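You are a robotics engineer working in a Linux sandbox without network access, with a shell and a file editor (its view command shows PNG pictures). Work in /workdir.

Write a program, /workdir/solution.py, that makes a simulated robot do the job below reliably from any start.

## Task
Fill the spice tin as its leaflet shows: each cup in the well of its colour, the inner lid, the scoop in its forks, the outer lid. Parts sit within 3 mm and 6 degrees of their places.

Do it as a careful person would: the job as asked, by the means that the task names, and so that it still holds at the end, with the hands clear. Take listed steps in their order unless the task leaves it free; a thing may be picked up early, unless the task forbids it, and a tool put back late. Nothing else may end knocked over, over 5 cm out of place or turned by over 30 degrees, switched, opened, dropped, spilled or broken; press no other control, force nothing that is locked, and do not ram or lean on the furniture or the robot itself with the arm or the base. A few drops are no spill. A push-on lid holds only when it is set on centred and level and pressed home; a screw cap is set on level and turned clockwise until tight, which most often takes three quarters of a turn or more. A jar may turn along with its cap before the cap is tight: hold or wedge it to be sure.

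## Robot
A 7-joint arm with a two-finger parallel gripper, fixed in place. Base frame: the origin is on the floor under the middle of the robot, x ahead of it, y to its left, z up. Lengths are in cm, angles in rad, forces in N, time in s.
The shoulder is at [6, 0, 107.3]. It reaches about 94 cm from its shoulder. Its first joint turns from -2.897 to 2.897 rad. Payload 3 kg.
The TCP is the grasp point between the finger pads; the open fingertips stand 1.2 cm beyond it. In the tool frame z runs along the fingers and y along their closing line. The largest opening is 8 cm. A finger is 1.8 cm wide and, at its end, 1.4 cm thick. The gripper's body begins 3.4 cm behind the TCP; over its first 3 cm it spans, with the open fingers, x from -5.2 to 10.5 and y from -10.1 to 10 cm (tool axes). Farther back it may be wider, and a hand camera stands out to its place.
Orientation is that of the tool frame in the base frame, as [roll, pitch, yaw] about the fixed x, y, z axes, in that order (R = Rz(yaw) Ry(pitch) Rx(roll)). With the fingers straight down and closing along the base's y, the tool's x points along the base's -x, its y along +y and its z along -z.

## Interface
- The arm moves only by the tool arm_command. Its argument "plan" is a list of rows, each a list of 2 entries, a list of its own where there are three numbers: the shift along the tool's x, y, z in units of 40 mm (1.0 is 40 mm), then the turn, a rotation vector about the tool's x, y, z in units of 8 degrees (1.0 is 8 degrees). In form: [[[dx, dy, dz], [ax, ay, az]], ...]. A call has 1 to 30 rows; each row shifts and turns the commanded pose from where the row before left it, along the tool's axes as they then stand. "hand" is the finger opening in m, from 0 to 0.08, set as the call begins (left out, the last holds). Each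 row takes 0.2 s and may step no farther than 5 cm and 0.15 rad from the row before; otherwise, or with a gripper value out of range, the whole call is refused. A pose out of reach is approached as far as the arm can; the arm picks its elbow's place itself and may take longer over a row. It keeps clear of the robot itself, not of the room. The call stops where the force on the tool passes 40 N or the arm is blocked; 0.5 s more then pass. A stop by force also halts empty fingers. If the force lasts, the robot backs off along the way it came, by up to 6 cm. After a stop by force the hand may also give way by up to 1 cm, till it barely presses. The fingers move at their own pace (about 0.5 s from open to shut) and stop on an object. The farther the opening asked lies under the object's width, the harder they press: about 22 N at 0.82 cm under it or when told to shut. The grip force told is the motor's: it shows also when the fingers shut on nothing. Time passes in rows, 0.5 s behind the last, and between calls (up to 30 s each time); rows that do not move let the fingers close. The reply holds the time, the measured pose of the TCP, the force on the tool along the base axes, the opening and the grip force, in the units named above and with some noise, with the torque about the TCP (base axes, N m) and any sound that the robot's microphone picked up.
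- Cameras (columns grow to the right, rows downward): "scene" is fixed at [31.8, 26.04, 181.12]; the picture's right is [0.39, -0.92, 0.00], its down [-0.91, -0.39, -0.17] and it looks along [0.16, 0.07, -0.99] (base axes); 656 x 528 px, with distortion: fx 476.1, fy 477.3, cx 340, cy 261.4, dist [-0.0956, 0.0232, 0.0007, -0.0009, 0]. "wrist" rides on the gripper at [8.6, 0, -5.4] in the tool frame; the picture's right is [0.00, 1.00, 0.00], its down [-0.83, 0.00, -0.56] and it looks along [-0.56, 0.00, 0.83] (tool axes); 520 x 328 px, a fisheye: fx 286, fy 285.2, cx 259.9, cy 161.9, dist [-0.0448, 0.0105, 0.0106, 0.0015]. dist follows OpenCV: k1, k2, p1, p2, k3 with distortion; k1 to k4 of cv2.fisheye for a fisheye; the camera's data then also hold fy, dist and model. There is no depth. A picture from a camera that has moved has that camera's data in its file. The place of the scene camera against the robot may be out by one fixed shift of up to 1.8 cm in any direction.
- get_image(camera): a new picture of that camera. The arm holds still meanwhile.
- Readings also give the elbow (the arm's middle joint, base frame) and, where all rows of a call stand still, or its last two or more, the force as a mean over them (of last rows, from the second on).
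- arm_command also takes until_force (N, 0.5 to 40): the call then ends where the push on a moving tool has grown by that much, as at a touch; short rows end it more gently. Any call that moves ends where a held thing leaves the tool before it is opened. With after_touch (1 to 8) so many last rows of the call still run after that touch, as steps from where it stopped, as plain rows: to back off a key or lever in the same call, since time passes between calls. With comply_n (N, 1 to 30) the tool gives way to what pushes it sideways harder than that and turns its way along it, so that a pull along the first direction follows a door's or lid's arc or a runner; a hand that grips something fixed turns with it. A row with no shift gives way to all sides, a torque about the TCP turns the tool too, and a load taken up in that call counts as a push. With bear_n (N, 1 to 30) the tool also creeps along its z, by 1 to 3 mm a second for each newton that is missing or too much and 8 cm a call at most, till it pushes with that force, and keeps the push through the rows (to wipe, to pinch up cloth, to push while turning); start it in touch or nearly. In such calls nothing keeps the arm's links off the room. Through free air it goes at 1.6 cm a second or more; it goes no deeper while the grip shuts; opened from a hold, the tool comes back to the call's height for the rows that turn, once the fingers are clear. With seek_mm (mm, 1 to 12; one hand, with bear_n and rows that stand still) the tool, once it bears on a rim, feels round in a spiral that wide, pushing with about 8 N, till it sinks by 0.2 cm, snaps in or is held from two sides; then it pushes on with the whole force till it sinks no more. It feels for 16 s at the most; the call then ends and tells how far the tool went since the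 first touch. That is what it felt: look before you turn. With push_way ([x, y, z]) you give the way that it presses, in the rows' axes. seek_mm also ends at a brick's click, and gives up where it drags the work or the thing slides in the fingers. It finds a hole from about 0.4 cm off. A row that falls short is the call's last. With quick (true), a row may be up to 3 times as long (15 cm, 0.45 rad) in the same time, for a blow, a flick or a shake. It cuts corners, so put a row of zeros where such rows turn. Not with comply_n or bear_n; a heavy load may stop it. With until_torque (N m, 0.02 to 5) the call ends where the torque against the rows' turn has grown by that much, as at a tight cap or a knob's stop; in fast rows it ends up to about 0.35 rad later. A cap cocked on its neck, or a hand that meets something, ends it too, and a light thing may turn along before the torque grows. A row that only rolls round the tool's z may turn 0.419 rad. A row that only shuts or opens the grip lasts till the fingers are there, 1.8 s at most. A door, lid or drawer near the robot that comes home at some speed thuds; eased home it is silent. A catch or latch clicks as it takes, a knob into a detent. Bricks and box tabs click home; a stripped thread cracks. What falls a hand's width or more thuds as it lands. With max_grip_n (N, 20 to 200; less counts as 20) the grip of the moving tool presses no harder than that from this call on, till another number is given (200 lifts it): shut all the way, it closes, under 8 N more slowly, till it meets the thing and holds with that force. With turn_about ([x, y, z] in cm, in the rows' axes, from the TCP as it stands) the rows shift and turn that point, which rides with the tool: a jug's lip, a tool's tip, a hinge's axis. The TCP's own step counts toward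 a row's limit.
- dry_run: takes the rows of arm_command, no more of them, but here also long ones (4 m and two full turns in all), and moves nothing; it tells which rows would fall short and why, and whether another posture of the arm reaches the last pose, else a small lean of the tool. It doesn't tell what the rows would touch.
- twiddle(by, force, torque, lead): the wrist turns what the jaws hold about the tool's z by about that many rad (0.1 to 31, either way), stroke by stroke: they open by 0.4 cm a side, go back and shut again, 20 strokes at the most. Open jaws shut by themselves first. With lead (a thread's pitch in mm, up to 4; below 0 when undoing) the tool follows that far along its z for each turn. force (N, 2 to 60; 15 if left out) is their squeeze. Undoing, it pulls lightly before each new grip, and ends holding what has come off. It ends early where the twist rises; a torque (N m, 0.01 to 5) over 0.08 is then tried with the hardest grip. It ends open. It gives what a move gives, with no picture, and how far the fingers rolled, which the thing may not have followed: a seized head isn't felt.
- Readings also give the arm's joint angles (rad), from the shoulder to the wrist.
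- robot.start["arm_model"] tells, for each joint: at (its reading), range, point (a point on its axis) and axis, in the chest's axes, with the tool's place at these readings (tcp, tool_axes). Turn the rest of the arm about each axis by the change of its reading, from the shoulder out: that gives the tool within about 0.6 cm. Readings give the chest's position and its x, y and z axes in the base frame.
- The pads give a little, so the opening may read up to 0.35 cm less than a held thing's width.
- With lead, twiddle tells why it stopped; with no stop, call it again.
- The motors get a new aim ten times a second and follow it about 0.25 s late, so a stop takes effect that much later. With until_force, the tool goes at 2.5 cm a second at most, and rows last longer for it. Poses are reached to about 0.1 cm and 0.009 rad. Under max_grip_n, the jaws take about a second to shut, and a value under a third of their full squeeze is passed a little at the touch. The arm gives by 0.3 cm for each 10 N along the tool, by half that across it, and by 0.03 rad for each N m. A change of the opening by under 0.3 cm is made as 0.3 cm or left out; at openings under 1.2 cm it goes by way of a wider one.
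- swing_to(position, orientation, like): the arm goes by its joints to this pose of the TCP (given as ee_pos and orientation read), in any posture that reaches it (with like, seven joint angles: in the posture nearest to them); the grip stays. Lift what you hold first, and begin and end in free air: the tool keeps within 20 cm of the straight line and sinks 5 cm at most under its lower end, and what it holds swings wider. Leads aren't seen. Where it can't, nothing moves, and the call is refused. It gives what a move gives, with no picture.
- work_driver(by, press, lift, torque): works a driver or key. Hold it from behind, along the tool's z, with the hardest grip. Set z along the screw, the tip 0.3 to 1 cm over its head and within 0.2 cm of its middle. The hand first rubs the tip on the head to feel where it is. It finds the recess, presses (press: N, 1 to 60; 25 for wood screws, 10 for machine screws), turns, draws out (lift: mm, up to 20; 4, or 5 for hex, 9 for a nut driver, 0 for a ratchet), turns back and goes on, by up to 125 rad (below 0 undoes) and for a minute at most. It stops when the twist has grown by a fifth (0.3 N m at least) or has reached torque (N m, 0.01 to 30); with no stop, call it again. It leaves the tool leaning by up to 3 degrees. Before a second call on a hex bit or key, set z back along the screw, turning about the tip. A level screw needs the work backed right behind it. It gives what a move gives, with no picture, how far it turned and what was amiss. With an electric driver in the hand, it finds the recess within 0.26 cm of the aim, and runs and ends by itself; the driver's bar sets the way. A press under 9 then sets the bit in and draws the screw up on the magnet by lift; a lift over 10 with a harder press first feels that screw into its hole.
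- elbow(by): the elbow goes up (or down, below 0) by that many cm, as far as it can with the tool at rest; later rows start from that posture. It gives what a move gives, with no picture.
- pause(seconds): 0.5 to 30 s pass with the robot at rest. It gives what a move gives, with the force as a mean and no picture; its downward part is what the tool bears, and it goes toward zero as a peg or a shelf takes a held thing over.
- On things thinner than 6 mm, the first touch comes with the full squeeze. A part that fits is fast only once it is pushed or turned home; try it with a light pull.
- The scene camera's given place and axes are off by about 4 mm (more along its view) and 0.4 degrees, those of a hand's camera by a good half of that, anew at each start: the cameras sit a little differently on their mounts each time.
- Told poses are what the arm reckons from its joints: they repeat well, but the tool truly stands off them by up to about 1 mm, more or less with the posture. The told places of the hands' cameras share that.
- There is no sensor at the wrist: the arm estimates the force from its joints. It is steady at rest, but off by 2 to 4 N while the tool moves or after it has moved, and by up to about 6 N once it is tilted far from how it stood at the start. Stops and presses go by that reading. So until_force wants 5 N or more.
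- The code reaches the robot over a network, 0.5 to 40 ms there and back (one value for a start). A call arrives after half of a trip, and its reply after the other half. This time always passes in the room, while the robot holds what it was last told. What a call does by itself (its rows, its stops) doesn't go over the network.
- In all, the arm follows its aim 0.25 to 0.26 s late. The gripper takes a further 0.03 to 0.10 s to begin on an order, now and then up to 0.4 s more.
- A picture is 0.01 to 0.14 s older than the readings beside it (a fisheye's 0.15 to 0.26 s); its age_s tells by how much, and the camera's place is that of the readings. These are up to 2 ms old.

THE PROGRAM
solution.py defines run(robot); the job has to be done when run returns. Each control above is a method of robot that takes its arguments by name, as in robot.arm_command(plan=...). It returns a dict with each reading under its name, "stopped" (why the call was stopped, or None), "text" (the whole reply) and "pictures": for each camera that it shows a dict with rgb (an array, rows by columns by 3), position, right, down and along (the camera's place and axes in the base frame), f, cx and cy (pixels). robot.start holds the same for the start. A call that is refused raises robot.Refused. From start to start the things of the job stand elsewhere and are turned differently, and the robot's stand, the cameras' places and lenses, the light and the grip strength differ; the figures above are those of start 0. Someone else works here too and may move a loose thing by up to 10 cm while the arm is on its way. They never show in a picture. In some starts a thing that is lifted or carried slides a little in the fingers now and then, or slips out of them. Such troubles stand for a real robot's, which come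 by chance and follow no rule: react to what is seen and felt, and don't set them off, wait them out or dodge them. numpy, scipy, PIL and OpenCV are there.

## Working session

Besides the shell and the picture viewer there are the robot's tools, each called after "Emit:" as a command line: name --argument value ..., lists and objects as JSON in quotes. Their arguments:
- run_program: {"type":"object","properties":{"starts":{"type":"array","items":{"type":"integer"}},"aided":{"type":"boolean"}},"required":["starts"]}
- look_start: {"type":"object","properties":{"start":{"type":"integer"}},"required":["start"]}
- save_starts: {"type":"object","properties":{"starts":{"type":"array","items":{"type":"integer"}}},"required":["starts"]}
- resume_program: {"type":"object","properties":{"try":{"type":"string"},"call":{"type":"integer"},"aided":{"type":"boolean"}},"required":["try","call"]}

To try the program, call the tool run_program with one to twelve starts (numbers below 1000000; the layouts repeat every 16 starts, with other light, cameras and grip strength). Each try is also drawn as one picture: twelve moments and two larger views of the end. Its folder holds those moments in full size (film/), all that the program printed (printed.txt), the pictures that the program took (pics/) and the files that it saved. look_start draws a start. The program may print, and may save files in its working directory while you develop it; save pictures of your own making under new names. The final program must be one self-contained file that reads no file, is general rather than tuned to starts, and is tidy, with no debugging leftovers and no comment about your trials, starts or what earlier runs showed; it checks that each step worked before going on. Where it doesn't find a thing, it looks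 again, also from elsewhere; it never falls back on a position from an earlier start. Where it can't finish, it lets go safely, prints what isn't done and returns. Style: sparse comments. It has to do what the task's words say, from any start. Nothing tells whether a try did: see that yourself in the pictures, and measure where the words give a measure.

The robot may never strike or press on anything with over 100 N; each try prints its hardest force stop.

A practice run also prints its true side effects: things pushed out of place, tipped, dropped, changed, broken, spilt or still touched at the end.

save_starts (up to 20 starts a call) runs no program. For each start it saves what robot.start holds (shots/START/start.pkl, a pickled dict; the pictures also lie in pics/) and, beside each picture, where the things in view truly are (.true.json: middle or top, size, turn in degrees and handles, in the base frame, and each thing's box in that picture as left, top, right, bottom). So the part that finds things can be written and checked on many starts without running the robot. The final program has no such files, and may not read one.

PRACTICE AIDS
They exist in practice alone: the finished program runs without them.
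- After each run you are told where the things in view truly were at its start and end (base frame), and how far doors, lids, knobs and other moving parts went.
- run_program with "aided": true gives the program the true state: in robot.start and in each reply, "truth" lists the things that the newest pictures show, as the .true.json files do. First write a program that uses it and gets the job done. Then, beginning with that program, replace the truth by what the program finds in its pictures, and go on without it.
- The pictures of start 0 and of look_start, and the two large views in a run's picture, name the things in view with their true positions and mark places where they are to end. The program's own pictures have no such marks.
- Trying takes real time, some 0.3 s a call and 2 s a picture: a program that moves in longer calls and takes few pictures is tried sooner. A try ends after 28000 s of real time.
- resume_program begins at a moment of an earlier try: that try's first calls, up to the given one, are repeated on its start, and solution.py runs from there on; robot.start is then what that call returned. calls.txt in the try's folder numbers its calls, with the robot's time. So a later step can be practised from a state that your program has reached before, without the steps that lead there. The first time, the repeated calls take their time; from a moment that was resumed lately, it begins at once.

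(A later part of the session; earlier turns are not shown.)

```bash
cd /workdir/dev && ls && wc -l p*.py && cat p3*.py
```

```text
bak
base.py
build.sh
bundle.py
check.py
collect.py
data.py
dbg_rec.py
drops.py
ed.py
fallen_038_start36.pkl
fallen_038_start39.pkl
fallen_038_start41.pkl
fallen_038_start42.pkl
fallen_039_start33.pkl
fallen_039_start41.pkl
fallen_039_start42.pkl
fallen_040_start38.pkl
fallen_040_start39.pkl
fallen_040_start40.pkl
fallen_040_start41.pkl
fallen_043_start73.pkl
fallen_043_start78.pkl
hv.py
lib.py
lv0.py
lv1.py
lying_steep.pkl
m1.py
m2.py
m3.py
m4.py
mont.py
moved.py
p0_head.py
p1_shapes.py
p2_view.py
p3_find.py
p4_arm.py
p5_plan.py
p6_job.py
pv.py
redo.py
s1.py
s2.py
scooponly.py
show.py
slip.py
slip_cups.py
slip_lids.py
surveyonly.py
sv
t1.py
t10.py
t11.py
t12.py
t13.py
t14.py
t2.py
t20.py
t21.py
t22.py
t23.py
t24.py
t25.py
t26.py
t27.py
t28.py
t29.py
t3.py
t30.py
t31.py
t32.py
t33.py
t4.py
t40.py
t41.py
t42.py
t5.py
t50.py
t51.py
t52.py
t53.py
t54.py
t55.py
t56.py
t57.py
t58.py
t59.py
t6.py
t60.py
t61.py
t62.py
t63.py
t64.py
t65.py
t66.py
t67.py
t68.py
t69.py
t7.py
t70.py
t71.pkl
t71.py
t72.py
t73.py
t74.py
t8.py
t9.py
tiltdrop.py
tiltput.py
topple.py
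vis.py
x_leaf.py
x_reach.py
   91 p0_head.py
  139 p1_shapes.py
  132 p2_view.py
  174 p3_find.py
  152 p4_arm.py
  117 p5_plan.py
  503 p6_job.py
   15 pv.py
 1323 total


# ---------------------------------------------------------------- finding

TOPPLED = 45 * DEG
SAME_COLOUR, NEAR_COLOUR = 0.28, 0.38


def edge_field(image):
    """At each pixel the way across the edge there, with its angle doubled; the length tells how clear it is."""
    dx, dy = (cv2.Sobel(image, -1, *order, scale=0.125) for order in [(1, 0), (0, 1)])
    weight = 1 / ((dx * dx + dy * dy).sum(2) + 6)
    return (dx * dx - dy * dy).sum(2) * weight, (2 * dx * dy).sum(2) * weight


def grid_round(frame, point, reach, cell):
    """A grid on the frame's floor, round the place under the point."""
    x, y, _ = apply(inverse(frame), point)
    span = np.arange(-reach, reach, cell)
    return apply(frame, np.dstack([*np.meshgrid(x + span, y + span), np.zeros([len(span)] * 2)]))


@lru_cache(32)
def circles(view, radii, plane):
    """Poses of circles of these radii in a plane (place and turn), each with the share of it that shows as an edge."""
    frame, cell = moved(np.eye(4), plane), min(0.09 + 0.03 * radii[0], 0.25)
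    grid = grid_round(frame, view.eye, 10 + 1.1 * (view.eye[2] - plane[2]), cell)
    seen = cv2.erode(view.sees(grid).astype(np.float32), None)
    fields = [field * seen for field in edge_field(view.colours(view.project(grid)))]
    reach = int(max(radii) / cell) + 3
    y, x = np.mgrid[-reach:reach + 1, -reach:reach + 1]
    band = sum(np.exp(-0.5 * (np.hypot(x, y) - radius / cell) ** 2) for radius in radii)
    band /= band.sum()
    double = 2 * np.arctan2(y, x)
    total, shown = (sum(cv2.filter2D(image, -1, kernel, borderType=cv2.BORDER_CONSTANT) for image, kernel in pairs)
                    for pairs in [zip(fields, (band * np.cos(double), band * np.sin(double))), [(seen, band)]])
    share = total / np.maximum(shown, 0.8)
    peaks = (share == cv2.dilate(share, np.ones((15, 15)))) & (share > 0.3)
    return [(part, shift(*point) @ turn(plane[3:])) for part, point in zip(share[peaks], grid[peaks])]


def flat(*heights):
    return [(0, 0, height, 0, 0, 0) for height in heights]


def wall_share(view, field, middles, axis):
    """For cups with these middles, how much of the outline of the wall's near half shows as an edge."""
    half = np.vstack([ring(CUP_RADIUS, 1.75)[2:17:2], line([CUP_RADIUS, 0, -1.5], [CUP_RADIUS, 0, 1.5])[::3]])
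    points, ways = (np.vstack([part, part * [-1, 1, -1]]) for part in (half[:, :3], half[:, 3:6]))
    across = unit(np.cross(view.eye - middles, axis))
    frames = np.stack(np.broadcast_arrays(across, np.cross(axis, across), axis), 1)
    pixels, ahead = (view.project(middles[:, None] + spots @ frames) for spots in (points, points + 0.05 * ways))
    along = (ahead - pixels) @ [1, 1j]
    columns, rows = np.moveaxis(pixels.round().astype(int).clip(0, np.array(field.shape[::-1]) - 1), -1, 0)
    return -(field[rows, columns] * along.conj() / along).real.mean(1)


def lying_cups(views, point):
    """Poses of a toppled cup round the point; the clearest first."""
    grid = grid_round(np.eye(4), point, *np.linalg.norm(views[0].eye - point) * np.array([0.75, 0.015]))
    poses = [shift(z=COUNTER + height) @ turn(heading * DEG * Z) @ turn(tilt * DEG * Y)
             for height, tilt, end in [(2.3, 90, 180), (3.0, 90, 180), (3.1, 62, 360)] for heading in range(0, end, 15)]
    shares, counts = np.zeros([len(poses), *grid.shape[:2]]), 0
    for view in views:
        field = cv2.GaussianBlur(np.dstack(edge_field(view.image)), (0, 0), 1.0) @ [1, 1j]
        seen = view.sees(grid + (COUNTER + 4.5) * Z)
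        counts += seen
        for pose, share in zip(poses, shares):
            share[seen] += wall_share(view, field, grid[seen] + pose[:3, 3], pose[:3, 2])
    best, which = shares.max(0) / np.maximum(counts, 2), shares.argmax(0)
    peaks = (best == cv2.dilate(best, np.ones((5, 5)))) & (best > 0.25)
    return [shift(*grid[peaks][i]) @ poses[which[peaks][i]] @ shift(z=CUP_HEIGHT / 2) for i in np.argsort(-best[peaks])]


def off_colour(shape, poses, views):
    """For each pose, how far the patches are from their colours; infinite if they are hidden."""
    spots, wanted = (np.array(column) for column in zip(*shape.patches))
    points = np.array([apply(pose, spots) for pose in poses])
    misses = []
    for view in views:
        seen = np.array([view.sees(some, placed(pose, shape.drums)) for some, pose in zip(points, poses)])
        colours = view.colours(view.project(points).reshape(len(poses), -1, 2)).reshape(points.shape)
        red, green, blue = np.moveaxis(np.log((colours + 8) / (wanted[:, None] + 8)), -1, 0)
        miss = np.linalg.norm([red - green, blue - green, 0.125 * (red + green + blue)], axis=0)
        misses.append(np.ma.array(miss, mask=~seen | (seen.mean(2, keepdims=True) < 0.45)))
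    return np.ma.median(np.ma.median(np.ma.concatenate(misses, 2), 2), 1).filled(np.inf)


def facing(views, point):
    """The two views that look most steeply down on the point."""
    seeing = [view for view in views if view.sees(point[None])[0]]
    return sorted(seeing, key=lambda view: -unit(view.eye - point)[2])[:2]


def unevenness(views, place):
    """How much the colour varies round a place, as it does at a board's edge or at other things; 1 if it isn't seen."""
    points = apply(place, [dab(1.5, -0.4), dab(3.2, -0.4)])
    colours = [np.log(view.colours(view.project(points)) + 8) for view in views if view.sees(points).all()]
    return min([np.ptp(some, axis=(0, 1)).max() for some in colours] + [1])


def ways_round(shape, origin, views, count):
    """Merits and fitted poses of a part turned about its origin, for so many of the turns with the best colours."""
    near = facing(views, apply(origin, shape.rise * Z))
    if not near:
        return []
    guesses = [origin @ turn(2 * np.pi * i / shape.turns * Z) for i in range(shape.turns)]
    misses = off_colour(shape, guesses, near[:1])
    fits = [fit(shape, guesses[i], near, shape.spread) for i in np.argsort(misses)[:count] if misses[i] < NEAR_COLOUR]
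    return [(score - 0.7 * off_colour(shape, [pose], near)[0], pose) for pose, score in fits]


def spot(shape, views, planes):
    """Likely poses of a part in the pictures, with its origin in one of these planes; the likeliest first."""
    raised = [(x, y, z + shape.rise, *lean) for x, y, z, *lean in planes]
    marks = [mark for view, plane in product(views, raised) for mark in circles(view, shape.radii, plane)]
    tried, ranked = [], []
    for _, mark in sorted(marks, key=lambda mark: -mark[0])[:120]:
        if all(np.linalg.norm(mark - other) > 0.7 for other in tried):
            tried.append(mark)
            ranked += ways_round(shape, mark @ shift(z=-shape.rise), views, 3)
    for pose in best_apart(ranked)[:2]:
        ranked += ways_round(shape, pose, views, shape.turns)
    return best_apart(ranked)


def spot_fallen(shape, views, guess):
    """Likely poses of a part that has dropped near the guess and may lie at any height, aslant or toppled."""
    if shape.flip is None:
        leans = [20 * DEG * turn(way * Z)[:3, 0] for way in np.arange(8) * 45 * DEG]
        aslant = [(*guess[:2, 3], COUNTER + height, *lean) for height, lean in product((2.8, 4.2), leans)]
        return spot(shape, views, flat(*COUNTER + np.arange(0.4, 7, 1.3)) + aslant)
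    guesses, ranked = [guess] + lying_cups(views, guess[:3, 3])[:30], []
    for view, plane in product(views, flat(*COUNTER + CUP_HEIGHT + np.array([0, 0.8, 1.6]))):
        guesses += [mark for _, mark in sorted(circles(view, shape.radii, plane), key=lambda mark: -mark[0])[:8]]
    for guess, way in product(guesses, (np.eye(4), shape.flip)):
        pose, score = fit(shape, guess @ way, views, shape.spread)
        if not sunken(shape, pose):
            miss = off_colour(shape, [pose], views)[0]
            ranked.append((score - 0.7 * (min(miss, 0.2) if tilt_of(pose) > TOPPLED else miss), pose))
    return best_apart(ranked)


def sunken(shape, pose):
    return apply(pose, shape.edges[:, :3])[:, 2].min() < COUNTER - 0.6


def best_apart(ranked):
    poses = []
    for merit, pose in sorted(ranked, key=lambda entry: -entry[0]):
        if merit > 0.2 and all(apart(pose, other) > 2 for other in poses):
            poses.append(pose)
    return poses


def confirm(shape, guess, views):
    """The part's exact pose, or None unless its colour and two views bear the guess out.

    A toppled cup shows no colour, so it takes all the views.
    """
    scatter = np.array(shape.spread) * [0.1, 0.1, 0.3, 1, 1, 0.1]
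    fits = [polish(shape, guess, views, shape.spread, scatter)]
    if shape.flip is not None:
        fits.append(polish(shape, fits[0].pose @ shape.flip, views, shape.spread, scatter))
    poses, scores = map(np.array, zip(*fits))
    matching = (off_colour(shape, poses, views) < SAME_COLOUR) & (scores > shape.bar)
    best = np.argmax(scores + 0.04 * poses[:, 2, 2] + 0.1 * matching)
    pose = poses[best]
    agreeing = sum(fit(shape, pose, [view], [1e-3] * 6, reaches=(1.5,)).score > 0.77 * shape.bar for view in views)
    if tilt_of(pose) > TOPPLED:
        sure = scores[best] > shape.bar and agreeing == len(views)
    else:
        sure = matching[best] and agreeing >= min(len(views), 2)
    return pose if sure and not sunken(shape, pose) else None
```

```bash
cd /workdir/dev && cat p6*.py
```

```text
# ---------------------------------------------------------------- the job

SEATS = {**{name: well @ shift(z=CUP_HEIGHT) for name, well in WELLS.items()},
         "inner lid": shift(z=4.25), "scoop": shift(2.19, FORKS_Y, 1.57), "outer lid": shift(z=3.65)}
LAYERS = ["inner lid", "scoop", "outer lid"]
CLEAR_HEIGHT, SWEEP_HEIGHT = 89.0, 112.0

# The camera's stops over the counter: bearing in degrees, distance from the shoulder, pitch in degrees.
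SWEEP = [(way, 36, 12) for way in (42, 14, -14, -42)] + [(way, 52, 37) for way in (-42, -14, 14, 42)]

# hold: the part's pose in the tool's axes; source: where it was taken from
Load = namedtuple("Load", "name hold source")


class Job:
    def __init__(self, robot):
        self.robot, self.arm = robot, Arm(robot)
        eye, along = (robot.start["pictures"]["scene"][key] for key in ("position", "along"))
        self.workplace = eye + along * (BOARD - eye[2]) / along[2]  # where the scene camera points
        self.mount = np.zeros(6)
        self.places = {}  # likely poses of the tin and of the loose parts
        self.guessed = {"tin", *SHAPES}  # those not yet seen closely
        self.sources = {}  # where the parts were first taken from
        self.seated = {}  # poses of the finished parts, in the tin's axes
        self.views = []
        self.surveys = 0
        self.load = None

    def shape(self, name):
        return tin(self.seated) if name == "tin" else SHAPES[name]

    def tin_pose(self):
        pose = self.places["tin"][0]
        return shift(*pose[:2, 3], COUNTER) @ turn(yaw_of(pose) * Z)

    def target(self, name):
        base = self.tin_pose() @ self.seated["inner lid"] if name == "scoop" else self.tin_pose()
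        return base @ SEATS[name]

    def in_tin(self, pose):
        return any(apart(pose, place) < 8.5 for place in self.places["tin"][:1])

    def in_range(self, poses):
        """Those within reach and near the workplace; the hand keeps out of the rest of the room."""
        return [pose for pose in poses if apart(pose, shift(*SHOULDER)) < 94 and apart(pose, shift(*self.workplace)) < 62
                and abs(wrap(bearing(pose[:3, 3]) - bearing(self.workplace))) < 65 * DEG]

    def obstacles(self, *left_out):
        return [drum for other, poses in self.places.items() if poses and other not in left_out
                for drum in placed(poses[0], self.shape(other).drums)]

    def room_at(self, name, pose):
        return min(apart(drum.pose, pose) - drum.radius for drum in self.obstacles(name))

    # ------------------------------------------------------------ looking

    def look(self):
        picture = self.robot.get_image(camera="wrist")["pictures"]["wrist"]
        return View(picture, self.mount, placed(self.arm.pose, finger_drums(self.arm.gap)))

    def look_at(self, pose, twist, distance, pitch=28):
        self.arm.unwind()
        self.arm.move(view_pose(pose[:3, 3], twist * DEG, pitch * DEG, distance))
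        return self.look()

    def screen(self, drums):
        for view in self.views:
            view.blockers += drums

    def survey(self):
        """Sweeps over the workplace and notes likely places of the guessed parts.

        The tin looks like a lid and an empty well like its cup, so places in the tin come last.
        """
        aside = (0, 12, -12)[self.surveys % 3]
        self.surveys += 1
        self.views = []
        for way, radius, pitch in SWEEP:
            heading = bearing(self.workplace) + (way + aside) * DEG
            eye = apply(shift(*SHOULDER[:2]) @ turn(heading * Z), [radius, 0, SWEEP_HEIGHT])
            self.arm.move(tool_pose(eye, heading, pitch * DEG - CAMERA_PITCH) @ shift(*-CAMERA_PLACE))
            self.views.append(self.look())
        for name in ["tin", *SHAPES]:
            if name in self.guessed:
                shape = self.shape(name)
                poses = self.in_range(spot(shape, self.views, flat(shape.level)))
                poses.sort(key=lambda pose: name != "tin" and self.in_tin(pose))
                self.places[name] = poses[:3] or self.places.get(name, [])

    def inspect(self, name, guess):
        """Looks closely from two sides, and follows the part if it has moved; None if it is not about."""
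        shape = self.shape(name)
        levels = flat(shape.level)
        if name != "tin" and apart(guess, self.tin_pose()) < 10 + max(shape.radii):
            levels += flat(guess[2, 3] if guess[2, 3] > shape.level + 1 else shape.level + 3.5)
        for _ in range(3):
            middle = guess @ shift(z=shape.rise)
            self.views = [self.look_at(middle, twist, 16 + max(shape.radii) * 0.8) for twist in (-35, 35)]
            self.screen(self.obstacles(name, "tin", *self.guessed))
            poses = (confirm(shape, pose, self.views) for pose in spot(shape, self.views, levels)[:2])
            pose = next((pose for pose in poses if pose is not None), None)
            if pose is not None and apart(pose, guess) < 4:
                return pose
            if pose is None:
                poses = spot(shape, [self.look_at(middle, 0, 32, 20)], levels)
                pose = next((pose for pose in poses if apart(pose, guess) < 16), None)
            if pose is None or not self.in_range([pose]):
                return None
            guess = pose
        return None

    def look_round(self, name, guess, distance):
        """Likely poses of a dropped part, from three sides; steeply where the tin's wall is in the way."""
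        shape, middle = SHAPES[name], shift(*guess[:2, 3], BOARD + CUP_RADIUS)
        pitch = 20 if name in CUPS and self.in_tin(guess) else 42
        self.views = [self.look_at(middle, twist, distance + max(shape.radii), pitch) for twist in (-75, 0, 75)]
        if name not in CUPS:
            return self.in_range(spot_fallen(shape, self.views, guess))
        self.screen(self.obstacles(name, *self.guessed))
        return [pose for pose in self.in_range(spot_fallen(shape, self.views, guess))
                if not within(self.obstacles(name), apply(pose, -CUP_HEIGHT / 2 * Z), 1)]

    def inspect_fallen(self, name, guess, distance):
        """Looks for a dropped part from afar, then closely at the likeliest places; None if it is not about."""
        for place in self.look_round(name, guess, distance)[:2] + [guess]:
            with suppress(Trouble):
                for pose in self.look_round(name, place, 18)[:2]:
                    pose = confirm(SHAPES[name], pose, self.views)
                    if pose is not None:
                        return pose
        return None

    def locate(self, name):
        last_seen = self.places[name][:1] if name in SHAPES else []
        for attempt, distance in enumerate((30, 45, 22)):
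            if attempt:
                self.guessed.add(name)
                self.survey()
                self.places[name] += [self.target(name)] if name in SEATS else []
            searches = [(self.inspect, guess) for guess in self.places[name] if tilt_of(guess) < TOPPLED]
            for search, *where in searches + [(self.inspect_fallen, guess, distance) for guess in last_seen]:
                try:
                    pose = search(name, *where)
                except Trouble:
                    self.stand_off()
                    continue
                if pose is not None:
                    self.places[name] = [pose]
                    self.guessed.discard(name)
                    return pose
        raise Lost(f"the {name} was not found")

    def check_neighbours(self, *poses):
        """Makes sure of the parts that are only guessed to be near these poses; false if there are none."""
        near = [name for name in SHAPES if name in self.guessed
                and any(apart(guess, pose) < 20 for guess, pose in product(self.places[name][:1], poses))]
        for name in near:
            self.locate(name)
        return bool(near)

    def calibrate(self):
        """Learns how the camera sits on the hand, from a sweep and from views all round the tin."""
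        shape = self.shape("tin")
        for _ in range(3):
            self.survey()
            if self.places["tin"]:
                guess = self.tin_pose()
                views = [self.look_at(guess @ shift(z=2.4), *view) for view in [(-80, 21), (10, 25, 15), (100, 21)]]
                pose, _ = fit(shape, guess, views + self.views, (1, 1, 0.05, 0.002, 0.002, 0.1),
                              reaches=(10, 8, 6, 4, 3, 2, 1.5, 1.5), calibrate=True)
                if confirm(shape, pose, views) is not None:
                    self.mount, self.places["tin"] = views[0].mount, [pose]
                    self.guessed.discard("tin")
                    return
        raise Lost("the tin was not found")

    def refit_tin(self, views):
        """Brings the tin's pose up to date; false if it is not about where it was."""
        shape = self.shape("tin")
        pose, score = fit(shape, self.tin_pose(), views, (0.3, 0.3, 0.05, 0.003, 0.003, 0.02))
        if score > shape.bar:
            self.places["tin"] = [pose]
        return score > shape.bar

    def look_in_hand(self):
        """Measures how the part sits in the fingers; gives the view, with the part as a blocker."""
        self.check_grip()
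        name, hold, _ = self.load
        view, play = self.look(), np.array(GRIPS[name].play)
        pose, score = polish(SHAPES[name], self.arm.pose @ hold, [view], play, play * (play > 0.045))
        if score > 0.3:
            self.load = self.load._replace(hold=inverse(self.arm.pose) @ pose)
        view.blockers += placed(self.arm.pose @ self.load.hold, SHAPES[name].drums)
        return view

    def follow_tin(self):
        """Checks the tin while a part is held over it; false if it has moved."""
        if self.refit_tin([self.look_in_hand()]):
            return True
        self.arm.move(shift(z=8) @ self.arm.aim)
        view, shape = self.look_in_hand(), self.shape("tin")
        if self.refit_tin([view]):
            return True
        poses = spot(shape, [view], flat(shape.level))
        pose = confirm(shape, poses[0], [view]) if poses else None
        if pose is None:
            self.start_over()
        self.places["tin"] = [pose]
        return False

    def peek_past_lid(self):
        """The inner lid hides what is under it, so the tin is checked from beside."""
        (name, hold, source), view, shape, last = self.load, self.look_in_hand(), self.shape("tin"), self.tin_pose()
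        way = bearing(last[:3, 3])
        side = np.copysign(14, wrap(bearing(source[:3, 3]) - way))
        beside = shift(*last[:2, 3], CLEAR_HEIGHT - 2) @ turn(way * Z) @ shift(y=side)

        def worth(tool):
            shown = len(view.outline(shape, self.arm.pose @ inverse(tool) @ last)[0])
            return reachable(tool, spare=1) * shown / (1 + abs(twist_of(tool)) / 20)

        self.carry(max(beside @ spins(GRIPS[name]) @ inverse(hold), key=worth) @ hold)
        if not self.refit_tin([self.look_in_hand()]) or apart(self.tin_pose(), last) > 0.4:
            self.start_over()

    def start_over(self):
        self.set_down(self.load.source)
        self.locate("tin")
        raise Trouble("the tin had moved")

    # ------------------------------------------------------------ handling

    def take(self, name, pose, tool):
        grip, shape, grasp = GRIPS[name], SHAPES[name], inverse(pose) @ tool
        up = pose[:3, 2] if tilt_of(pose) < TOPPLED else Z
        self.arm.move(shift(z=7) @ tool)
        self.arm.fingers(grip.opening)
        self.arm.move(shift(*3.5 * up) @ tool)
        pose, score = fit(shape, pose, [self.look()], (0.15, 0.15, 0.05, 0.01, 0.01, min(0.02, shape.spread[5])))
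        if score < 0.35:
            raise Trouble(f"the {name} has moved")
        tool, hold = pose @ grasp, inverse(grasp)
        self.arm.move(shift(*3 * up) @ tool)
        if self.arm.feel(tool, 8) and self.arm.miss(tool) > 0.3:
            raise Trouble(f"the way down to the {name} is blocked")
        self.arm.settle(tool)
        hold[[0, 2], 3] = (inverse(self.arm.pose) @ pose)[[0, 2], 3]
        self.arm.fingers(0)
        if self.arm.gap > grip.width + 0.5:
            self.arm.fingers(grip.opening)
            raise Trouble(f"the fingers did not close on the {name}")
        self.load = Load(name, hold, pose)
        self.sources.setdefault(name, pose)
        self.look_in_hand()

    def holding(self):
        """Whether a part is in the fingers; one that has left them is to be sought below them."""
        if self.load and self.arm.gap < 0.5 * GRIPS[self.load.name].width:
            name, hold, _ = self.load
            self.places[name], self.load = [shift(*(self.arm.pose @ hold)[:2, 3], SHAPES[name].level)], None
        return self.load is not None

    def check_grip(self):
        if not self.holding():
            raise Trouble("the fingers are empty")

    def carry(self, seat):
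        """Takes the held part to over the seat, no higher than it takes to clear what is on the way."""
        name, hold, _ = self.load
        start, radius = self.arm.aim @ hold, max(SHAPES[name].radii)
        route = np.linspace(start[:2, 3], seat[:2, 3], 12)
        tops = [apply(drum.pose, drum.height * Z)[2] for drum in self.obstacles(name)
                if np.linalg.norm(route - drum.pose[:2, 3], axis=1).min() < drum.radius + radius + 7]
        height = max(tops + [COUNTER + 4.8]) + 1.2 + 0.15 * radius
        for part, pace in [(start, 1.5), (seat, 2.5)]:
            self.arm.move(shift(z=max(height - underside(name, part), 0)) @ part @ inverse(hold), pace)
            self.check_grip()

    def lookout(self, seat):
        """A pose near the seat, and within reach, in which the held scoop does not hide its forks."""
        tools = [seat @ inverse(self.load.hold) @ offset for offset in (shift(-5.5), shift(y=4), shift(y=-4))]
        return min(tools, key=lambda tool: max(stretch_of(tool), STRETCH[1] - 3)) @ self.load.hold

    def line_up(self):
        """Brings the held part just over its place; gives the pose that it is to end in."""
        name = self.load.name
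        for _ in range(3):
            target = self.target(name)
            way = inverse(target) @ plan_seat(name, self.load.hold, [target], self.obstacles(name))
            self.carry(self.lookout(target @ way) if name == "scoop" else target @ way)
            if name == "inner lid" or self.follow_tin():
                seat = self.target(name) @ way
                if self.arm.feel(shift(z=GRIPS[name].depth + 1.2) @ seat @ inverse(self.load.hold), 10):
                    raise Trouble("the way down to the tin was cut short")
                self.look_in_hand()
                return seat
        raise Trouble("the tin keeps moving")

    def lower(self, seat):
        """Lowers the part till it bears; gives how high over the seat it stands."""
        tool, depth = seat @ inverse(self.load.hold), GRIPS[self.load.name].depth
        self.arm.settle(shift(z=depth + 0.6) @ tool)
        for force in (6, 9):
            touched = self.arm.feel(self.arm.at_height(tool[2, 3] - 1), force, stride=0.15)
            self.check_grip()
            height = self.arm.pose[2, 3] - tool[2, 3]
            if height < 0.25:
                break
        return height if touched else -np.inf

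    def let_go(self):
        name, hold, _ = self.load
        self.arm.fingers(GRIPS[name].release)
        self.places[name], self.load = [self.arm.pose @ hold], None
        self.stand_off()

    def stand_off(self):
        self.arm.feel(shift(z=2.5) @ self.arm.aim, 10)
        self.arm.move(self.arm.at_height(max(self.arm.aim[2, 3], CLEAR_HEIGHT)))
        self.arm.fingers(8)

    def set_down(self, seat):
        self.carry(seat)
        self.look_in_hand()
        self.lower(seat)
        self.let_go()

    def deliver(self, name, pose, tool):
        self.take(name, pose, tool)
        if name == "inner lid":
            self.peek_past_lid()
        for nudge in [(0, 0), (0, 0), (0, 0.12), (0, -0.12), (0.12, 0), (-0.12, 0)]:
            height = self.lower(self.line_up() @ shift(*nudge))
            if height < -0.6:
                break
            if height < GRIPS[name].proud:
                if name == "outer lid":
                    self.arm.feel(shift(z=-2) @ self.arm.aim, 20, stride=0.15)
                return self.let_go()
        raise Trouble(f"the {name} does not go into its place")

    def slide_scoop(self, pose):
        """Draws the scoop along its forks by the bowl, where the fingers can't catch a prong."""
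        tools = pose @ spins(GRIPS["scoop"]) @ shift(z=0.3) @ FINGERS_DOWN @ shift(z=-PAD_MIDDLE)
        tool = tools[awkwardness(tools, 3.4, []).argmin()]
        self.arm.move(shift(z=4) @ tool)
        self.arm.fingers(3.4)
        if self.arm.feel(tool, 8) and self.arm.miss(tool) > 0.3:
            raise Trouble("the way down to the scoop is blocked")
        self.arm.settle(tool)
        self.arm.fingers(0)
        self.arm.settle(shift(*(self.target("scoop") - pose)[:2, 3]) @ self.arm.pose)
        self.arm.fingers(3.4)
        self.stand_off()

    def set_aside(self, name, pose, targets, whim):
        """Moves a part onto one of the targets; false if no grasp serves for that."""
        drums = self.obstacles(name)
        grasp = plan_grasp(name, pose, targets, drums, GRIPS[name].leans, whim)
        if grasp is None:
            return False
        part, tool = grasp
        seat = plan_seat(name, inverse(tool) @ part, targets, drums)
        self.take(name, part, tool)
        self.set_down(seat)
        return True

    def free_places(self, name, pose):
        """Places to set a part down on, the best first: where others have stood level, or on the way to where they are."""
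        here = shift(*pose[:2, 3], BOARD)
        vacant = [shift(*source[:2, 3], underside(other, source))
                  for other, source in self.sources.items() if tilt_of(source) < 3 * DEG]
        others = vacant + [poses[0] for poses in self.places.values() if poses]
        toward = [shift(*far * unit((other - here)[:2, 3])) @ here
                  for other, far in product(others, (0, 4, 8, 12)) if far < apart(other, here)]
        rated = [(0.2, place) for place in vacant] + [(unevenness(self.views, place), place) for place in toward]
        size = np.abs(SHAPES[name].edges[:, :2]).max()
        return best_apart([(4 - 1.5 * uneven + 0.1 * min(self.room_at(name, place) - size, 7) - 0.01 * apart(place, here)
                            - 0.04 * max(apart(place, shift(*SHOULDER)) - 65, 0), place)
                           for uneven, place in rated if self.room_at(name, place) > size + 1.2])

    def rearrange(self, name, pose, whim):
        """Puts a part where it is easier to grip. A toppled cup is righted, or else laid so that it can be."""
        quarters, drums, leans = round(tilt_of(pose) / (90 * DEG)), self.obstacles(name), GRIPS[name].leans
        places = self.free_places(name, pose)[:5] if plan_grasp(name, pose, [pose], drums, leans, 0) else []
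        if any(self.set_aside(name, pose, tipped(name, place, RIGHTING[quarters]), whim) for place in places):
            return
        for place in places if quarters else []:
            righted, rests = tipped(name, place, RIGHTING[quarters]), tipped(name, place, quarters * 90 * DEG)
            handy = [rest for rest in rests[::3] if plan_grasp(name, rest, righted, drums, leans, 0)]
            if handy and self.set_aside(name, pose, handy, whim):
                return
        raise Trouble(f"there is no way to grip the {name}")

    def recover(self):
        """Leaves the hand empty and clear."""
        try:
            if self.holding():
                self.arm.feel(shift(z=2) @ self.arm.aim, 10)
                return self.set_down(self.load.source)
        except Trouble:
            if self.holding():
                self.arm.feel(self.arm.at_height(COUNTER + FINGERTIP), 6)
                return self.let_go()
        self.stand_off()

    # ------------------------------------------------------------ steps

    def in_place(self, name, pose):
        grip, shape = GRIPS[name], SHAPES[name]
        if "lid" not in name and apart(pose, self.target(name)) < 2:
            self.screen(placed(pose, shape.drums))
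            self.refit_tin(self.views)
        error = step_to(self.target(name), pose)
        level = tilt_of(pose) < min(0.23 / max(shape.radii), 6 * DEG)
        straight = abs(error[5]) < 2.5 * DEG or not grip.wrong_way
        return np.hypot(*error[:2]) < grip.slack and abs(error[2]) < 0.27 and level and straight

    def in_forks(self, pose):
        error = np.abs(step_to(self.target("scoop"), pose))
        return (error < [1.5, 0.25, 0.27, 0.2, 0.1, 0.1]).all()

    def put(self, name):
        """Works on a part till it is seen to sit in its place."""
        for attempt in range(10):
            try:
                pose = self.locate(name)
                if self.in_place(name, pose):
                    self.seated[name] = SEATS[name] if name in CUPS else inverse(self.tin_pose()) @ levelled(pose)
                    del self.places[name]
                    return
                if name == "scoop" and self.in_forks(pose):
                    self.slide_scoop(pose)
                    continue
                pose, whim = squared(pose) if name in CUPS else pose, 0.3 * attempt
                grasp = plan_grasp(name, pose, [self.target(name)], self.obstacles(name), (GRIPS[name].pitch, 0), whim)
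                if grasp is not None:
                    self.deliver(name, *grasp)
                elif not self.check_neighbours(pose, self.target(name)):
                    self.rearrange(name, pose, whim)
            except Trouble as trouble:
                print(f"Another try at the {name}: {trouble}.")
                self.recover()
        raise Lost(f"the {name} could not be put in its place")

    def undisturbed(self):
        """Whether the inner lid and the scoop, seen through the outer lid's glass, still sit as they should."""
        poses = {name: self.tin_pose() @ self.seated[name] for name in LAYERS}
        self.screen(placed(poses["outer lid"], SHAPES["outer lid"].drums))
        for name in ("scoop", "inner lid"):
            poses[name] = polish(SHAPES[name], poses[name], self.views,
                                 (0.4, 0.4, 0.05, 0.01, 0.01, 0.05), (0.2, 0.1, 0, 0, 0, 0.03)).pose
            self.screen(placed(poses[name], SHAPES[name].drums))
        turned = wrap(yaw_of(poses["inner lid"]) - yaw_of(self.tin_pose()))
        return apart(poses["inner lid"] @ SEATS["scoop"], poses["scoop"]) < 0.25 and abs(turned) < 4.5 * DEG

    def reopen(self):
        """Takes the outer lid off again, so that what lies under it can be put right."""
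        for name in LAYERS:
            self.places[name] = [self.tin_pose() @ self.seated.pop(name)]
        self.guessed.add("scoop")
        for attempt in range(4):
            try:
                pose = self.locate("outer lid")
                if not self.in_tin(pose):
                    return
                self.set_aside("outer lid", pose, [self.sources["outer lid"]], 0.3 * attempt)
            except Trouble:
                self.recover()
        raise Lost("the outer lid could not be taken off again")

    def work(self):
        self.arm.fingers(8)
        self.calibrate()
        middle, *ring_cups = CUPS
        for name in [middle, *ring_cups[::2], *ring_cups[1::2]]:
            with suppress(Lost):
                self.put(name)
        for name in CUPS:
            if name not in self.seated:
                self.put(name)
        for attempt in range(3):
            if attempt:
                print("Something has shifted under the outer lid, so it comes off again.")
                self.reopen()
            for name in LAYERS:
                self.put(name)
            if self.undisturbed():
                return
        del self.seated["scoop"]
        raise Lost("the scoop does not stay in its place")


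def run(robot):
    job = Job(robot)
    try:
        job.work()
    except (Trouble, Lost) as trouble:
        print(f"Stopped: {trouble}. Not done: {', '.join(name for name in SHAPES if name not in job.seated)}.")
    with suppress(Trouble):
        job.recover()
```

```bash
cd /workdir/dev && cat p0*.py p1*.py p2*.py
```

```text
"""Fills the spice tin: middle cup, six ring cups, inner lid, scoop, outer lid.

Lengths are in cm and angles in rad; a pose is a 4 x 4 matrix. Parts are found in the hand
camera's pictures by fitting the edges of their known shapes.
"""
from collections import namedtuple
from contextlib import suppress
from functools import lru_cache
from itertools import product

import cv2
import numpy as np
from scipy.spatial.transform import Rotation

DEG = np.pi / 180
X, Y, Z = np.eye(3)


class Trouble(Exception):
    """A step that did not work out and may be tried again."""


class Lost(Exception):
    """The job can't be finished."""


# ---------------------------------------------------------------- geometry

def shift(x=0.0, y=0.0, z=0.0):
    pose = np.eye(4)
    pose[:3, 3] = x, y, z
    return pose


def turn(vector):
    pose = np.eye(4)
    pose[:3, :3] = cv2.Rodrigues(np.array(vector, float))[0]
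    return pose


def moved(pose, step):
    return pose @ shift(*step[:3]) @ turn(step[3:])


def step_to(start, end):
    step = inverse(start) @ end
    return np.array([*step[:3, 3], *Rotation.from_matrix(step[:3, :3]).as_rotvec()])


def between(start, end, share):
    return moved(start, share * step_to(start, end))


def inverse(pose):
    return np.linalg.inv(pose)


def apply(pose, points):
    return np.asarray(points) @ pose[:3, :3].T + pose[:3, 3]


def unit(vectors):
    return vectors / (np.linalg.norm(vectors, axis=-1, keepdims=True) + 1e-12)


def wrap(angle, middle=0.0):
    return (angle - middle + np.pi) % (2 * np.pi) - np.pi + middle


def yaw_of(pose):
    return np.arctan2(pose[..., 1, 0] - pose[..., 0, 1], pose[..., 0, 0] + pose[..., 1, 1])


def tilt_of(pose):
    return np.arccos(np.clip(pose[..., 2, 2], -1, 1))


def levelled(pose):
    return shift(*pose[:3, 3]) @ turn(yaw_of(pose) * Z)


def squared(pose):
    """The same axis with y level; one that is nearly upright or level is made so."""
    tilt = tilt_of(pose)
    square = np.round(tilt / (90 * DEG)) * 90 * DEG
    heading = np.arctan2(pose[1, 2], pose[0, 2])
    return shift(*pose[:3, 3]) @ turn(heading * Z) @ turn((square if abs(tilt - square) < 5 * DEG else tilt) * Y)


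def apart(a, b):
    return np.linalg.norm(a[:2, 3] - b[:2, 3])


# ---------------------------------------------------------------- shapes

COUNTER, BOARD = 74.0, 74.8
CUPS = {"turmeric cup": (172, 110, 20), "chilli cup": (160, 52, 36), "cardamom cup": (92, 95, 41),
        "salt cup": (214, 195, 161), "cumin cup": (87, 54, 30), "mustard seed cup": (53, 45, 36),
        "rose petal cup": (150, 67, 73)}
LIGHT_WOOD, DARK_WOOD, BLACK = (174, 123, 66), (148, 101, 54), (34, 27, 21)
WELLS = dict(zip(CUPS, [shift(z=0.4)] + [turn(i * 60 * DEG * Z) @ shift(5.785, 0, 0.4) for i in range(6)]))
CUP_RADIUS, CUP_HEIGHT = 2.28, 3.6
FORKS_X, FORKS_Y = (0.0, -2.6), -4.7

# A cylinder or tube that stands on its pose; one with no height is glass and hides nothing.
Drum = namedtuple("Drum", "pose radius height bore", defaults=[-1.0])

# edges: rows of point, direction, the side that it shows from (zero for any) and bulge
#   (the outline of a rounded part lies that far beside the point)
# patches: points with their colour
# radii, rise: the circles that the part is spotted by, and their height over its origin
# level: the height of the origin at rest
# spread: how far a first guess of the pose may be off
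# turns: how many ways round to try
# flip: the move that turns over a part which looks much the same upside down
# bar: the score that a fit has to pass
Shape = namedtuple("Shape", "edges drums patches radii rise level spread turns flip bar", defaults=[None, 0.45])


def ring(radius, z, x=0.0, y=0.0, bulge=0.0):
    angles = np.linspace(0, 2 * np.pi, int(14 + 9 * radius), endpoint=False)
    return np.array([[x + radius * cos, y + radius * sin, z, -sin, cos, 0, 0, 0, 0, bulge]
                     for cos, sin in zip(np.cos(angles), np.sin(angles))])


def line(start, end, side=(0, 0, 0), bulge=0.0):
    way = np.subtract(end, start)
    count = int(np.linalg.norm(way) / 0.25) + 1
    return np.array([[*(start + way * (i + 0.5) / count), *unit(way), *side, bulge] for i in range(count)])


def block(middle, size, rounding=0.0):
    """The upper and lower edges of a box; of rounded ones only those that make its outline."""
    half, edges = np.array(size) / 2 - rounding, []
    for side, up in product((X, Y, -X, -Y), (Z, -Z)):
        centre, along = middle + (side + up) * half, np.cross(Z, side) * half
        shows = side if up[2] < 0 else -side * (rounding > 0)
        edges.append(line(centre - along, centre + along, shows, rounding))
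    return np.vstack(edges)


def dab(radius, z, x=0.0, y=0.0):
    return np.array([[x + radius * np.cos(a), y + radius * np.sin(a), z] for a in np.arange(12) * 30 * DEG])


def streak(start, end):
    return np.linspace(start, end, 12)


def placed(pose, drums):
    return [drum._replace(pose=pose @ drum.pose) for drum in drums]


def within(drums, point, margin):
    """Whether the point lies in one of the drums, or closer to it than the margin."""
    for drum in drums:
        x, y, z = apply(inverse(drum.pose), point)
        if max(np.hypot(x, y) - drum.radius, drum.bore - np.hypot(x, y), z - drum.height, -z) < margin:
            return True
    return False


def edges_at(pose, edges):
    points, ways, sides, bulges = np.hsplit(edges, [3, 6, 9])
    return apply(pose, points), ways @ pose[:3, :3].T, sides @ pose[:3, :3].T, bulges


def cup(colour):
    """The origin is the middle of the rim."""
    edges = [ring(CUP_RADIUS, 0), ring(2.04, 0), ring(CUP_RADIUS, -3.28), ring(2.04, -CUP_HEIGHT),
             line([0, 0, -3.2], [0, 0, -0.4], bulge=2.27)[::2], line([0, 0, -3.2], [0, 0, -0.4], bulge=-2.27)[::2]]
    drums = [Drum(shift(z=-3.55), 2.04, 0.4), Drum(shift(z=-3.23), CUP_RADIUS, 2.7),
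             Drum(shift(z=-0.6), CUP_RADIUS, 0.6, 2.04)]
    return Shape(np.vstack(edges), drums, [(dab(0.8, -0.5), colour)],
                 radii=(2.1,), rise=-0.1, level=BOARD + CUP_HEIGHT, spread=(1, 1, 0.5, 0.2, 0.2, 1e-3), turns=1,
                 flip=shift(z=-CUP_HEIGHT) @ turn(np.pi * Y))


def inner_lid(forks=FORKS_X):
    edges, drums, patches = [ring(8.73, 0.79), ring(0.99, 2.38)], [Drum(shift(), 8.73, 0.79), Drum(shift(), 0.99, 2.38)], []
    for x in forks:
        edges.append(block([x, FORKS_Y, 0.93], [0.59, 2.18, 0.24]))
        patches.append((streak([x, FORKS_Y - 0.5, 1.05], [x, FORKS_Y + 0.5, 1.05]), DARK_WOOD))
        for y in (FORKS_Y - 0.89, FORKS_Y + 0.89):
            corners = product((x - 0.295, x + 0.295), (y - 0.2, y + 0.2))
            edges += [block([x, y, 1.335], [0.59, 0.4, 0.57]), *(line([*xy, 1.05], [*xy, 1.62]) for xy in corners)]
            drums.append(Drum(shift(x, y), 0.3, 1.62))
    return Shape(np.vstack(edges), drums, patches,
                 radii=(8.73,), rise=0.8, level=BOARD, spread=(1, 1, 0.5, 0.05, 0.05, 0.2), turns=45, bar=0.39)


def outer_lid():
    edges = [ring(9.16, 3.79), ring(9.14, 0.0), ring(6.54, 3.59), ring(1.37, 5.75), ring(1.32, 4.36)]
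    drums = [Drum(shift(), 9.16, 3.6, 8.9), Drum(shift(z=3.3), 9.16, 0.4, 6.54), Drum(shift(z=3.6), 6.54, 0),
             Drum(shift(z=4.36), 1.35, 1.39)]
    return Shape(np.vstack(edges), drums, [(dab(0.9, 5.75), BLACK)],
                 radii=(6.54, 9.16), rise=3.7, level=BOARD, spread=(1, 1, 0.5, 0.05, 0.05, 1e-3), turns=1)


def scoop():
    """The origin lies on the handle's axis, in the middle of the bowl."""
    handle = block([-3.14, 0, 0], [5.08, 1.2, 1.05], rounding=0.2)
    edges = [handle[handle[:, 0] < -1.3], ring(1.22, 0.52), ring(0.98, 0.55)]
    drums = [Drum(shift(z=-0.55), 1.1, 1.1), Drum(shift(-5.5) @ turn(90 * DEG * Y), 0.45, 4.4)]
    return Shape(np.vstack(edges), drums, [(streak([-4.9, 0, 0.55], [-1.7, 0, 0.55]), LIGHT_WOOD)],
                 radii=(1.0, 1.22), rise=0.55, level=BOARD + 1.1, spread=(1, 1, 0.5, 0.05, 0.05, 0.2), turns=36)


SHAPES = {**{name: cup(colour) for name, colour in CUPS.items()},
          "inner lid": inner_lid(), "scoop": scoop(), "outer lid": outer_lid()}


def tin(seated):
    """The tin with the parts that are in it, given as poses in its own axes."""
    edges, drums, patches = [ring(8.77, 4.78), ring(8.475, 4.76)], [Drum(shift(), 8.77, 4.8, 8.475)], []
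    if "inner lid" in seated:
        edges, seated = [ring(9.0, 3.4, bulge=0.2)], {name: seated[name] for name in seated if name not in CUPS}
    else:
        for name, well in WELLS.items():
            drums.append(Drum(well, 2.57, 1.0, 2.36))
            if name not in seated:
                edges += [ring(2.073, 0.41, *well[:2, 3]), ring(2.363, 1.37, *well[:2, 3])]
                patches.append((dab(1.0, 0.41, *well[:2, 3]), 0.7 * np.array(CUPS[name]) + 5))
    for name, pose in seated.items():
        part = inner_lid(forks=()) if name == "inner lid" and "scoop" in seated else SHAPES[name]
        edges.append(np.hstack(edges_at(pose, part.edges)))
        drums += placed(pose, part.drums)
        patches += [(apply(pose, points), colour) for points, colour in part.patches]
    return Shape(np.vstack(edges), drums, patches,
                 radii=(8.65,), rise=4.9, level=COUNTER, spread=(1, 1, 0.2, 0.004, 0.004, 0.2), turns=48, bar=0.42)


# ---------------------------------------------------------------- camera

Fit = namedtuple("Fit", "pose score")


def finger_drums(gap):
    parts = [(0.5, 0.8, -1.0, 0.88, 2.3), (-0.5, 0.8, -1.0, 0.88, 2.3), (0, 1.8, -3.4, 1.7, 2.7), (0, 3.2, -4.4, 2.1, 2.5)]
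    return [Drum(shift(x, side * (gap / 2 + out), z), radius, height)
            for side in (-1, 1) for x, out, z, radius, height in parts]


def hidden(points, eye, drums, skin=0.07):
    """Which points the drums hide from the eye; a point in a drum's skin is not hidden by that alone."""
    inward = inverse(np.array([drum.pose for drum in drums]))
    radius, height, bore = np.array([drum[1:] for drum in drums]).T[..., None]
    start = inward[:, :3, :3] @ points.T + inward[:, :3, 3:]
    way = inward[:, :3, :3] @ (eye - points).T + 1e-9
    square = (way[:, :2] ** 2).sum(1)
    nearest = -(start[:, :2] * way[:, :2]).sum(1) / square
    outer, inner = (np.sqrt(np.maximum(nearest ** 2 - ((start[:, :2] ** 2).sum(1) - size ** 2) / square, 0))
                    for size in (radius - skin, np.maximum(bore + skin, 0)))
    foot, top = -start[:, 2] / way[:, 2], (np.maximum(height - skin, 0) - start[:, 2]) / way[:, 2]
    enters = np.maximum(np.minimum(foot, top).clip(0, 1), nearest - outer)
    leaves = np.minimum(np.maximum(foot, top).clip(0, 1), nearest + outer)
    return ((enters < leaves) & ((enters < nearest - inner) | (leaves > nearest + inner))).any(0)


class View:
    """One picture of the hand camera. mount is the camera's error of place and turn; blockers hide parts of it."""

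    def __init__(self, picture, mount, blockers):
        self.image = cv2.GaussianBlur(np.asarray(picture["rgb"], np.float32), (0, 0), 0.7)
        axes = np.column_stack([picture["right"], picture["down"], picture["along"]])
        self.told = shift(*picture["position"]) @ turn(Rotation.from_matrix(axes).as_rotvec())
        self.focal = np.array([picture["f"], picture["fy"]])
        self.middle = np.array([picture["cx"], picture["cy"]])
        self.lens = [*picture["dist"][::-1], 1.0]
        self.blockers = blockers
        self.remount(mount)

    def remount(self, mount):
        self.mount = mount
        self.pose = moved(self.told, mount)
        self.eye = self.pose[:3, 3]

    def project(self, points):
        local = (points - self.eye) @ self.pose[:3, :3]
        off = np.hypot(local[..., 0], local[..., 1]) + 1e-9
        angle = np.arctan2(off, local[..., 2])
        scale = angle * np.polyval(self.lens, angle ** 2) / off
        return local[..., :2] * scale[..., None] * self.focal + self.middle

    def colours(self, pixels):
        return cv2.remap(self.image, pixels.astype(np.float32), None, cv2.INTER_LINEAR, borderMode=cv2.BORDER_REPLICATE)

    def sees(self, points, drums=()):
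        pixels = self.project(points)
        seen = ((pixels > 3) & (pixels < np.array(self.image.shape[1::-1]) - 4)).all(-1)
        seen[seen] = ~hidden(points[seen], self.eye, [*self.blockers, *drums])
        return seen

    def outline(self, shape, pose):
        """The visible edge points of a shape, with their directions."""
        points, ways, sides, bulges = edges_at(pose, shape.edges)
        points = points + bulges * unit(np.cross(ways, self.eye - points))
        seen = self.sees(points, placed(pose, shape.drums)) & ((sides * (self.eye - points)).sum(1) >= 0)
        return points[seen], ways[seen]

    def match(self, points, ways, reach):
        """Seeks an edge across each point: its offset in pixels, its clearness, and the pixels per cm of shift."""
        near = self.project(points[:, None] + 0.01 * np.vstack([[0, 0, 0], np.eye(3)]))
        pixels, rates = near[:, 0], (near[:, 1:] - near[:, :1]) / 0.01
        along = unit(np.einsum("ni,nij->nj", ways, rates))
        across = along[:, ::-1] * [-1, 1]
        steps = np.arange(-reach - 1, reach + 1.01, 0.25)
        cut = pixels[:, None] + across[:, None] * steps[:, None]
        before, behind = self.colours(cut - along[:, None]), self.colours(cut + along[:, None])
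        profile = (before + behind) / 2
        slope = np.linalg.norm(profile[:, 4:] - profile[:, :-4], axis=2)
        askew = np.linalg.norm(behind - before, axis=2)[:, 3:-3] / 2
        left, middle, right = slope[:, :-2], slope[:, 1:-1], slope[:, 2:]
        clear = (middle >= left) * (middle > right) * middle ** 2 / (middle ** 2 + 4 * askew ** 2 + 9)
        offsets = steps[3:-3] + 0.125 * np.clip((right - left) / (np.abs(2 * middle - left - right) + 1e-6), -1, 1)
        best = np.arange(len(points)), (clear * np.sqrt(middle) * np.exp(-0.5 * (offsets / reach) ** 2)).argmax(1)
        return offsets[best], clear[best], np.einsum("nij,nj->ni", rates, across)


def fit(shape, guess, views, spread, start=None, reaches=(6, 4, 3, 2, 1.5), calibrate=False):
    """Fits the pose to the pictures' edges; spread tells how far it may be off the guess, in its own axes."""
    stiffness = 1 / np.array([*spread, *[0.3] * 3, *[0.008] * 3]) ** 2
    free = 12 if calibrate else 6
    pose, score = guess if start is None else start, 0.0
    for reach in reaches:
        found = []
        for view in views:
            points, ways = view.outline(shape, pose)
            if len(points):
                offsets, clear, rates = view.match(points, ways, reach)
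                slopes = [sign * part @ frame[:3, :3] for sign, frame in [(1, pose), (-1, view.pose)]
                          for part in (rates, np.cross(points - frame[:3, 3], rates))]
                found.append(np.column_stack([offsets, clear, *slopes]))
        if sum(map(len, found)) < 0.12 * len(shape.edges):
            return Fit(guess, 0.0)
        found = np.vstack(found)
        offsets, clear, slopes = found[:, 0], found[:, 1], found[:, 2:2 + free]
        pull = (stiffness * [*step_to(guess, pose), *views[0].mount])[:free]
        step = np.zeros(free)
        for _ in range(8):
            weights = clear / (1 + ((offsets - slopes @ step) / (0.3 * reach)) ** 2)
            step = np.linalg.solve(slopes.T * weights @ slopes + np.diag(stiffness[:free]),
                                   slopes.T @ (weights * offsets) - pull)
        pose = moved(pose, step[:6])
        for view in views if calibrate else []:
            view.remount(view.mount + step[6:])
        score = np.mean(clear * np.exp(-0.5 * ((offsets - slopes @ step) / 0.7) ** 2))
    return Fit(pose, score)


def best_of(fits):
    return max(fits, key=lambda found: found.score)


def polish(shape, guess, views, spread, scatter):
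    """The best of many fits from scattered starts; one alone may catch on the wrong edges."""
    chance = np.random.default_rng(0)
    best = fit(shape, guess, views, spread)
    for size, count in [(1.0, 20), (0.5, 10), (0.25, 6)]:
        starts = [moved(best.pose, size * chance.normal(size=6) * scatter) for _ in range(count)]
        best = best_of([best] + [fit(shape, guess, views, spread, start, (5, 3, 2, 2, 1.5)) for start in starts])
    return best
```

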